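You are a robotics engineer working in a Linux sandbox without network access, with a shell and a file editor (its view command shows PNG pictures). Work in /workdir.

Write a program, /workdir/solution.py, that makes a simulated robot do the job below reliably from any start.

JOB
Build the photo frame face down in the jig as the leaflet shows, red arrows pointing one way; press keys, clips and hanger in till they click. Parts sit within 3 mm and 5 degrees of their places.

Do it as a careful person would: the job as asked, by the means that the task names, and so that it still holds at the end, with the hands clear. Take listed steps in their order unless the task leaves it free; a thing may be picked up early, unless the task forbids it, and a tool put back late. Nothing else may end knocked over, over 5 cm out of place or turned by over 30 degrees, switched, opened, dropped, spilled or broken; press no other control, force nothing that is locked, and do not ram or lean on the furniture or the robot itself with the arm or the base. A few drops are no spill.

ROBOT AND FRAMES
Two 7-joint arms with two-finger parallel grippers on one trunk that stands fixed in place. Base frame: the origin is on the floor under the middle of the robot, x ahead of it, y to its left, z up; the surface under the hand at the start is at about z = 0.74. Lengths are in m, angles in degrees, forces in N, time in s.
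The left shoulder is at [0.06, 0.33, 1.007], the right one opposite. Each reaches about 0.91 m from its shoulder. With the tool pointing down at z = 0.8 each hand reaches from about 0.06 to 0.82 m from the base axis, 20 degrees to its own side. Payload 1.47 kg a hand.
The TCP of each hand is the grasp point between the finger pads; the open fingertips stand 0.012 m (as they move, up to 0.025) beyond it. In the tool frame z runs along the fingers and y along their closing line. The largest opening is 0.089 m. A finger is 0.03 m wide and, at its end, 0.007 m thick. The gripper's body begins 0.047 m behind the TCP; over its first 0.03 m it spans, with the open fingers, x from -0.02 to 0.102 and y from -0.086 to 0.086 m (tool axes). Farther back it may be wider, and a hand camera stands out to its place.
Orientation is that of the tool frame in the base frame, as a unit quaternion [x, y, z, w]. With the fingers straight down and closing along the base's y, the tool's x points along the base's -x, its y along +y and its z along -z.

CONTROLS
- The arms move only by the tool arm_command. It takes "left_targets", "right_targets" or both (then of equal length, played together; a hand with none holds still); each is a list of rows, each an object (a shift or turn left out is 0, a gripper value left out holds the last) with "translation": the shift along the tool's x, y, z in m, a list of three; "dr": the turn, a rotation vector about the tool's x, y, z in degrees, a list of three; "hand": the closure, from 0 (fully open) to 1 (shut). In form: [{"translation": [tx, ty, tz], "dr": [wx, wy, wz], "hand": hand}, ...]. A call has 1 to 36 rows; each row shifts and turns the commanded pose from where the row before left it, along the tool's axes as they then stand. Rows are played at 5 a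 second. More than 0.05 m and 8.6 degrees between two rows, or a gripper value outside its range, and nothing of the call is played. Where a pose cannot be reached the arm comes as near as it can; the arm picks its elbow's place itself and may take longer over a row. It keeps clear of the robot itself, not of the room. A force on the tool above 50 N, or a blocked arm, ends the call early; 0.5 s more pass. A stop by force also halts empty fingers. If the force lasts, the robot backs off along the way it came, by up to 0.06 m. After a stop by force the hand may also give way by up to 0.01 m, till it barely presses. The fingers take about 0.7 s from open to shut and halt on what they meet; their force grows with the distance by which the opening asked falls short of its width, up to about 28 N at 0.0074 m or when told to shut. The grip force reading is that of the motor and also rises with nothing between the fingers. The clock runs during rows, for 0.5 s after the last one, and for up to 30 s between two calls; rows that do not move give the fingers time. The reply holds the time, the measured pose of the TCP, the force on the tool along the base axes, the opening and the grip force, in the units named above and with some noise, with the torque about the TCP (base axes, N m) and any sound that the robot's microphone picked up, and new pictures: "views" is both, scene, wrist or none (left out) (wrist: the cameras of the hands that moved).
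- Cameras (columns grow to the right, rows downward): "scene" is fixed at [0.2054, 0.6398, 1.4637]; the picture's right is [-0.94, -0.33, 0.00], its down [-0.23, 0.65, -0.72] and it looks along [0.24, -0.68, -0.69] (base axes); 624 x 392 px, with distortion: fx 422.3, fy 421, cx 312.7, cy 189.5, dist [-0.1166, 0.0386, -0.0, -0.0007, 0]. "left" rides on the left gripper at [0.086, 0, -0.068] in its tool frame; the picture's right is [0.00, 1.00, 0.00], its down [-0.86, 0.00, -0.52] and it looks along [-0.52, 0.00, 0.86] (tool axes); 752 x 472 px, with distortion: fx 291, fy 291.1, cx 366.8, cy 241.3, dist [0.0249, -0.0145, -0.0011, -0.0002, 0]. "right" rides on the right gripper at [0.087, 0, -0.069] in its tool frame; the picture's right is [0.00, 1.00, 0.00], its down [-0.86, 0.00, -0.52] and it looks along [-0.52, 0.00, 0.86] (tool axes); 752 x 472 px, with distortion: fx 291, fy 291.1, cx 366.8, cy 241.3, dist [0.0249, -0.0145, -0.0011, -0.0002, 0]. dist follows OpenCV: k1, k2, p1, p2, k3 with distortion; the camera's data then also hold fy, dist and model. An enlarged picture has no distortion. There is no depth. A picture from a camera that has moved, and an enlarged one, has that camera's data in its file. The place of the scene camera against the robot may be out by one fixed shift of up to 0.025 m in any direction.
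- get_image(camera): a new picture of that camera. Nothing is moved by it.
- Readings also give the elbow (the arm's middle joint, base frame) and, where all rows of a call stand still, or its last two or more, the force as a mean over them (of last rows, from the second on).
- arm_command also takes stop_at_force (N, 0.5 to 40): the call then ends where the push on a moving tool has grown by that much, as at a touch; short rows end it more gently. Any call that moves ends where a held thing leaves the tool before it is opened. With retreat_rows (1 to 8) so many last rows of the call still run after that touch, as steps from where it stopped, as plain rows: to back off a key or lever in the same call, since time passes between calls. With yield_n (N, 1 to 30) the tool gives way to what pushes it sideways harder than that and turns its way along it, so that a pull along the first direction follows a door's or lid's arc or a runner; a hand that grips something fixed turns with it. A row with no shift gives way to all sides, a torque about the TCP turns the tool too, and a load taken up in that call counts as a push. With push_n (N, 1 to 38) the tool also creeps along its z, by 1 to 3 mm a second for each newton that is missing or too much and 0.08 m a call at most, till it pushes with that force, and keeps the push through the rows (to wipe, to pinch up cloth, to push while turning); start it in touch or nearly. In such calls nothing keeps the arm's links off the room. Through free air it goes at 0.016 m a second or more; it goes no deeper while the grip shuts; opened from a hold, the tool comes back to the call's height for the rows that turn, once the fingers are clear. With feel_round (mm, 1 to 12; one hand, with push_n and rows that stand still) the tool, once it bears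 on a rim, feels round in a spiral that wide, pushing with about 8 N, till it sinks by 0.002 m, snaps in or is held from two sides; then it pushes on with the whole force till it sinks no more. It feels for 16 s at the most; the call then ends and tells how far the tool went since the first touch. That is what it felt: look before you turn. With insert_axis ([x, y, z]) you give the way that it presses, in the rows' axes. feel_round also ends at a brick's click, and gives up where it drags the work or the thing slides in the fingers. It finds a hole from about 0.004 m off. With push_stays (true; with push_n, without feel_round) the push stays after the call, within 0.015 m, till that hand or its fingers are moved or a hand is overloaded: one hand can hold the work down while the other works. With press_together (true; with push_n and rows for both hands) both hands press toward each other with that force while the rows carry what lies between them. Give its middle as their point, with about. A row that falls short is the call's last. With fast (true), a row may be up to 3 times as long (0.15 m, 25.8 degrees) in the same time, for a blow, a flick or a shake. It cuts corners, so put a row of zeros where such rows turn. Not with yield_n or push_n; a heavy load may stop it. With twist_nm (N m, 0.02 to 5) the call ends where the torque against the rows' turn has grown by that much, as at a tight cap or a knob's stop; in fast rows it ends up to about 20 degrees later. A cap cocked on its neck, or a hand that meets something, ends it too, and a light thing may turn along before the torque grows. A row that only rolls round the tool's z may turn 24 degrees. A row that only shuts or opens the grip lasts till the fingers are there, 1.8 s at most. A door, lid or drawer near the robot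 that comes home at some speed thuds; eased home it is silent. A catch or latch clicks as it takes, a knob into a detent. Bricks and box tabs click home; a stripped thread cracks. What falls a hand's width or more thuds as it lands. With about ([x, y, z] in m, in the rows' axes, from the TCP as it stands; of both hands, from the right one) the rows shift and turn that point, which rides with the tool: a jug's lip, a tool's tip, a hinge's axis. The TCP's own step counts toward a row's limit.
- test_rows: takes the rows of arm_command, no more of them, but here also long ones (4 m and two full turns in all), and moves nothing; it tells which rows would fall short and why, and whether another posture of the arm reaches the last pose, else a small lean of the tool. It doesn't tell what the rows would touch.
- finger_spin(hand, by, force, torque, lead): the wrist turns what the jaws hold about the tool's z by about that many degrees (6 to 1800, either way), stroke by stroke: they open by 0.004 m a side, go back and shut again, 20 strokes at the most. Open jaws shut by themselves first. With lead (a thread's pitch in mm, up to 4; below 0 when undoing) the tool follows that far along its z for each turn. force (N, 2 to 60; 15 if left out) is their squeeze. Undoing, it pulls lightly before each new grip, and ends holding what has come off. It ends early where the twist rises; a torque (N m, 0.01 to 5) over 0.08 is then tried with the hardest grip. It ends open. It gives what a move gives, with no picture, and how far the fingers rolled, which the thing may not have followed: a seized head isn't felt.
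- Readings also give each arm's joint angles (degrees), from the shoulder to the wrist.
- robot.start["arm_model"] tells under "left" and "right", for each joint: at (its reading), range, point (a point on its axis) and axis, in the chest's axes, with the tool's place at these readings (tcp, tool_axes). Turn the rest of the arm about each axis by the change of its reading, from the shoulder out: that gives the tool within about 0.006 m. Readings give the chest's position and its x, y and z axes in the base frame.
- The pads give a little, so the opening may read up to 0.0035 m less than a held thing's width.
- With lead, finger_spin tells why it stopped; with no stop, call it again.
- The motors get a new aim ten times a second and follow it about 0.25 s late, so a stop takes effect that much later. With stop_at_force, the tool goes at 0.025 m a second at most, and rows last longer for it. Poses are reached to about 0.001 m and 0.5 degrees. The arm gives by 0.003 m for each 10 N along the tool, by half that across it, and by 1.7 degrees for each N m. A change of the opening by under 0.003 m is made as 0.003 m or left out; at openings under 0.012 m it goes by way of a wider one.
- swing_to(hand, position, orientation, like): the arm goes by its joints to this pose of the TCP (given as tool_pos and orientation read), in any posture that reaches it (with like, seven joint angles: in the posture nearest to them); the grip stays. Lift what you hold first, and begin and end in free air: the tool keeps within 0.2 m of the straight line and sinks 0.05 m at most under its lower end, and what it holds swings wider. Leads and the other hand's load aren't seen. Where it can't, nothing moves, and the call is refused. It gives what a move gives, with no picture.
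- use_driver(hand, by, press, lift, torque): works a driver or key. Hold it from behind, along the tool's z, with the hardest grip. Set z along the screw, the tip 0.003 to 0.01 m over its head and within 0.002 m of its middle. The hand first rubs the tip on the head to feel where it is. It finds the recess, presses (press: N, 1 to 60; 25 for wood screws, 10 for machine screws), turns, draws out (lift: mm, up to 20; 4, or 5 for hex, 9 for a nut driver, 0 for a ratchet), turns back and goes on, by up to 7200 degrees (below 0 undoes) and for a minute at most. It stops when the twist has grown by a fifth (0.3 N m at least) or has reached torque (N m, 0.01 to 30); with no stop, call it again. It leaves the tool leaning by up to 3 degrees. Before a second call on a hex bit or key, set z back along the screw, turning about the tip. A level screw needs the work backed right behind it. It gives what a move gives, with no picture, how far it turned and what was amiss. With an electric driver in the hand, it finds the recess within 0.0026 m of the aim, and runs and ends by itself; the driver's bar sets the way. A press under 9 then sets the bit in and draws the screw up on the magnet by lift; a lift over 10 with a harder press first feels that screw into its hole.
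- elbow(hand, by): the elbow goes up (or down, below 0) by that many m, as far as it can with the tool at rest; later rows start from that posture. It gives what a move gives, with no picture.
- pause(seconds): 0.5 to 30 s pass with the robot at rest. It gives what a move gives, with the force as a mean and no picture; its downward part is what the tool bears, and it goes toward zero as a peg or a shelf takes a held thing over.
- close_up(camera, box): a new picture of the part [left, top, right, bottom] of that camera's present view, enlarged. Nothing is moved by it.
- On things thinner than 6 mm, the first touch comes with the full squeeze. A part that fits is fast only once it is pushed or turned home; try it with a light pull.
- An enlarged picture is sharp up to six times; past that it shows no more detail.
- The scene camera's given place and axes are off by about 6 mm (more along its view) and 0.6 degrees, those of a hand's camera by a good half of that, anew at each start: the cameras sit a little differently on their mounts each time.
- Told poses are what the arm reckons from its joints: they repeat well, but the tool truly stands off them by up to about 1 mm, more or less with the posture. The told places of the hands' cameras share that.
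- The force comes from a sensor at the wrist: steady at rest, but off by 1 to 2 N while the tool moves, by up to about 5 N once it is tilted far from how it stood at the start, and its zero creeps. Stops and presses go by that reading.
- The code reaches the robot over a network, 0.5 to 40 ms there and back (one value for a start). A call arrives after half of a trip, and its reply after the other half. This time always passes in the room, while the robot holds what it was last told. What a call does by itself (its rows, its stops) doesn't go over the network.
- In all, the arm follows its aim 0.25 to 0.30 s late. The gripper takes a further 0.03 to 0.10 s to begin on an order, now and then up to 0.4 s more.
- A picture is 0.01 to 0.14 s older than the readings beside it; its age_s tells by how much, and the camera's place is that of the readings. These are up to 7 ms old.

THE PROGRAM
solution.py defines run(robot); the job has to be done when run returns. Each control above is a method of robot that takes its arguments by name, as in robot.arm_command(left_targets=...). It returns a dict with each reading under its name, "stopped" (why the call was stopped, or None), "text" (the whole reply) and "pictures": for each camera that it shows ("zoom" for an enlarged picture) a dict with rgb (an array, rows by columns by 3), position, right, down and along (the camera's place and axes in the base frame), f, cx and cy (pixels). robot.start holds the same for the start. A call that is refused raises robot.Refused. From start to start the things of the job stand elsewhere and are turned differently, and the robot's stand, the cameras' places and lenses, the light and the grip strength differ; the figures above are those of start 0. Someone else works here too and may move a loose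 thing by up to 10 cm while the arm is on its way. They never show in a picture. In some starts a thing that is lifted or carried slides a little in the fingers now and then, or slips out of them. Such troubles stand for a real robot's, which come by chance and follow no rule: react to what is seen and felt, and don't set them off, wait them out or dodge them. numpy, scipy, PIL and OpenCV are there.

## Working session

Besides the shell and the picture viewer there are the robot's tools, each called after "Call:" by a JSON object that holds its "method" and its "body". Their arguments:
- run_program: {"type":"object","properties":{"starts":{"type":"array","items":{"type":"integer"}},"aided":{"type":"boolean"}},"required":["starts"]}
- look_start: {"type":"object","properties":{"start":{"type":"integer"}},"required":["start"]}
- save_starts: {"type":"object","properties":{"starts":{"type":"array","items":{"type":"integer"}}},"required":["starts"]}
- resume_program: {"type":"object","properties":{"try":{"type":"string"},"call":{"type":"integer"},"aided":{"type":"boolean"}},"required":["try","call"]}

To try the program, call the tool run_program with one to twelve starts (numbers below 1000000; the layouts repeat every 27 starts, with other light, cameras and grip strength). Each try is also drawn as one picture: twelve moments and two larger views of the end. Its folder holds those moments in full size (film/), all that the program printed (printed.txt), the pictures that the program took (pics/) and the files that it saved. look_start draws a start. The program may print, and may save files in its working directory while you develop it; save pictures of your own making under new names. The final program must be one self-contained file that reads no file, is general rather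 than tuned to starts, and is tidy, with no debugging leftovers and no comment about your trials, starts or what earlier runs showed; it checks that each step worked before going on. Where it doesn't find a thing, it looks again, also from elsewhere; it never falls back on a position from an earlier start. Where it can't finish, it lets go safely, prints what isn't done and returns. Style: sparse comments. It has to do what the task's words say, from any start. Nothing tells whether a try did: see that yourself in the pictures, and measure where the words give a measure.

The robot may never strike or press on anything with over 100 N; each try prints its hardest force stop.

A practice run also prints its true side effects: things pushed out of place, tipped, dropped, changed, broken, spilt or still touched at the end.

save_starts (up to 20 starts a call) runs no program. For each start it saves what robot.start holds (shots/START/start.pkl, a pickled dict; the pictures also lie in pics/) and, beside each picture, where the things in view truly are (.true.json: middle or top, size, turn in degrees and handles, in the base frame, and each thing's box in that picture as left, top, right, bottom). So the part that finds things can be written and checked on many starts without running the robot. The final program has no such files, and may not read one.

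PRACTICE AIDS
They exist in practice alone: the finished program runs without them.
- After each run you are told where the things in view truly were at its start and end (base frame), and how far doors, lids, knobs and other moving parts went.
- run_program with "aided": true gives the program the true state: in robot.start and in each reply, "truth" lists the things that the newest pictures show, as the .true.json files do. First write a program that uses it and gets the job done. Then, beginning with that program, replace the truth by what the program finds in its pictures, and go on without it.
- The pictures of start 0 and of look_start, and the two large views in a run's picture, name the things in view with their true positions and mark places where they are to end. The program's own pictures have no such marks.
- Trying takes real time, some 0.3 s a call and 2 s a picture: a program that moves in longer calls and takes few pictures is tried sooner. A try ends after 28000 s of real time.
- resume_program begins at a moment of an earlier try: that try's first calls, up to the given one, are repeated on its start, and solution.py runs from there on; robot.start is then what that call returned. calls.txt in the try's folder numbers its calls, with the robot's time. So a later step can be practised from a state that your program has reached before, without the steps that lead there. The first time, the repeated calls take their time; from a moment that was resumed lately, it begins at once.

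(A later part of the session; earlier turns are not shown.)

View /tmp/m.png

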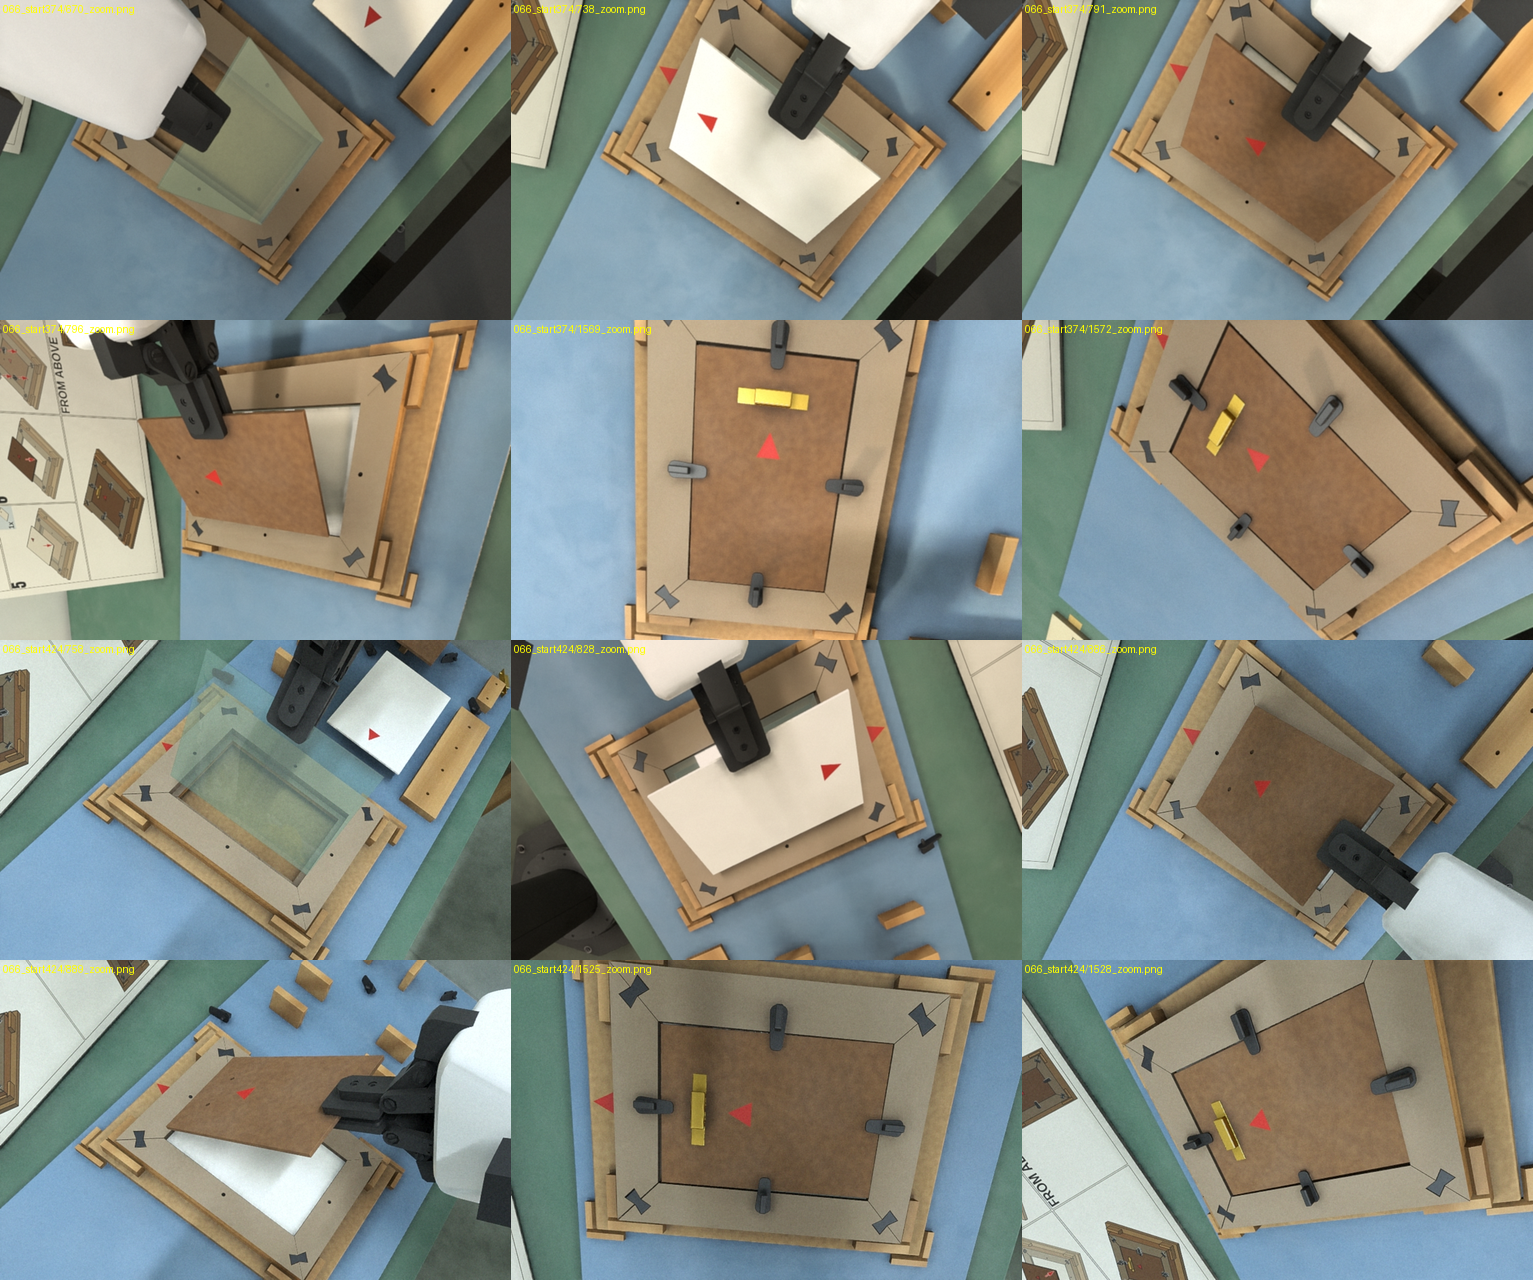

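View /workdir/runs/066_start374/film.png

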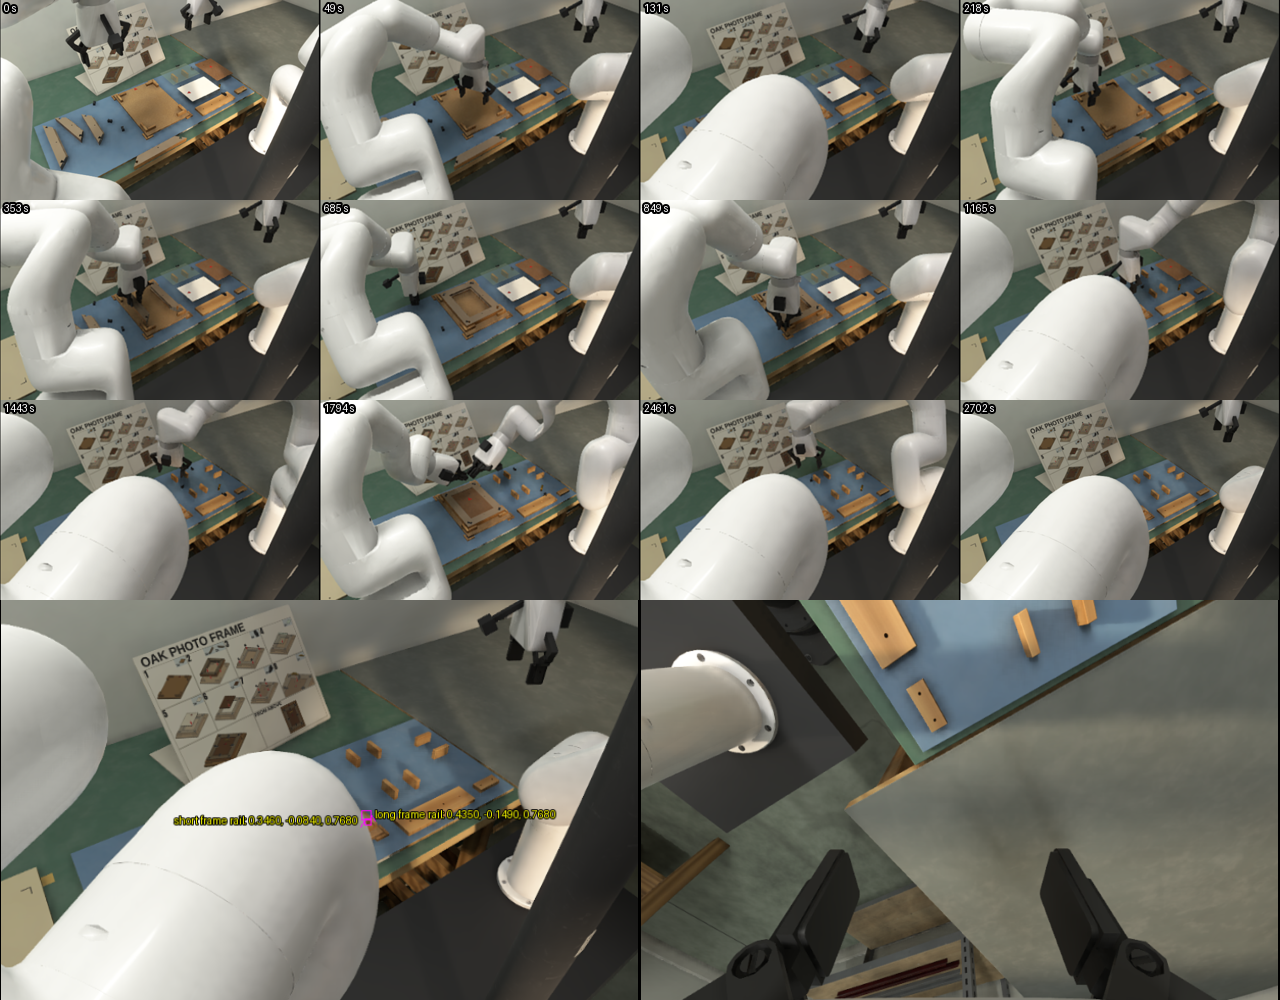

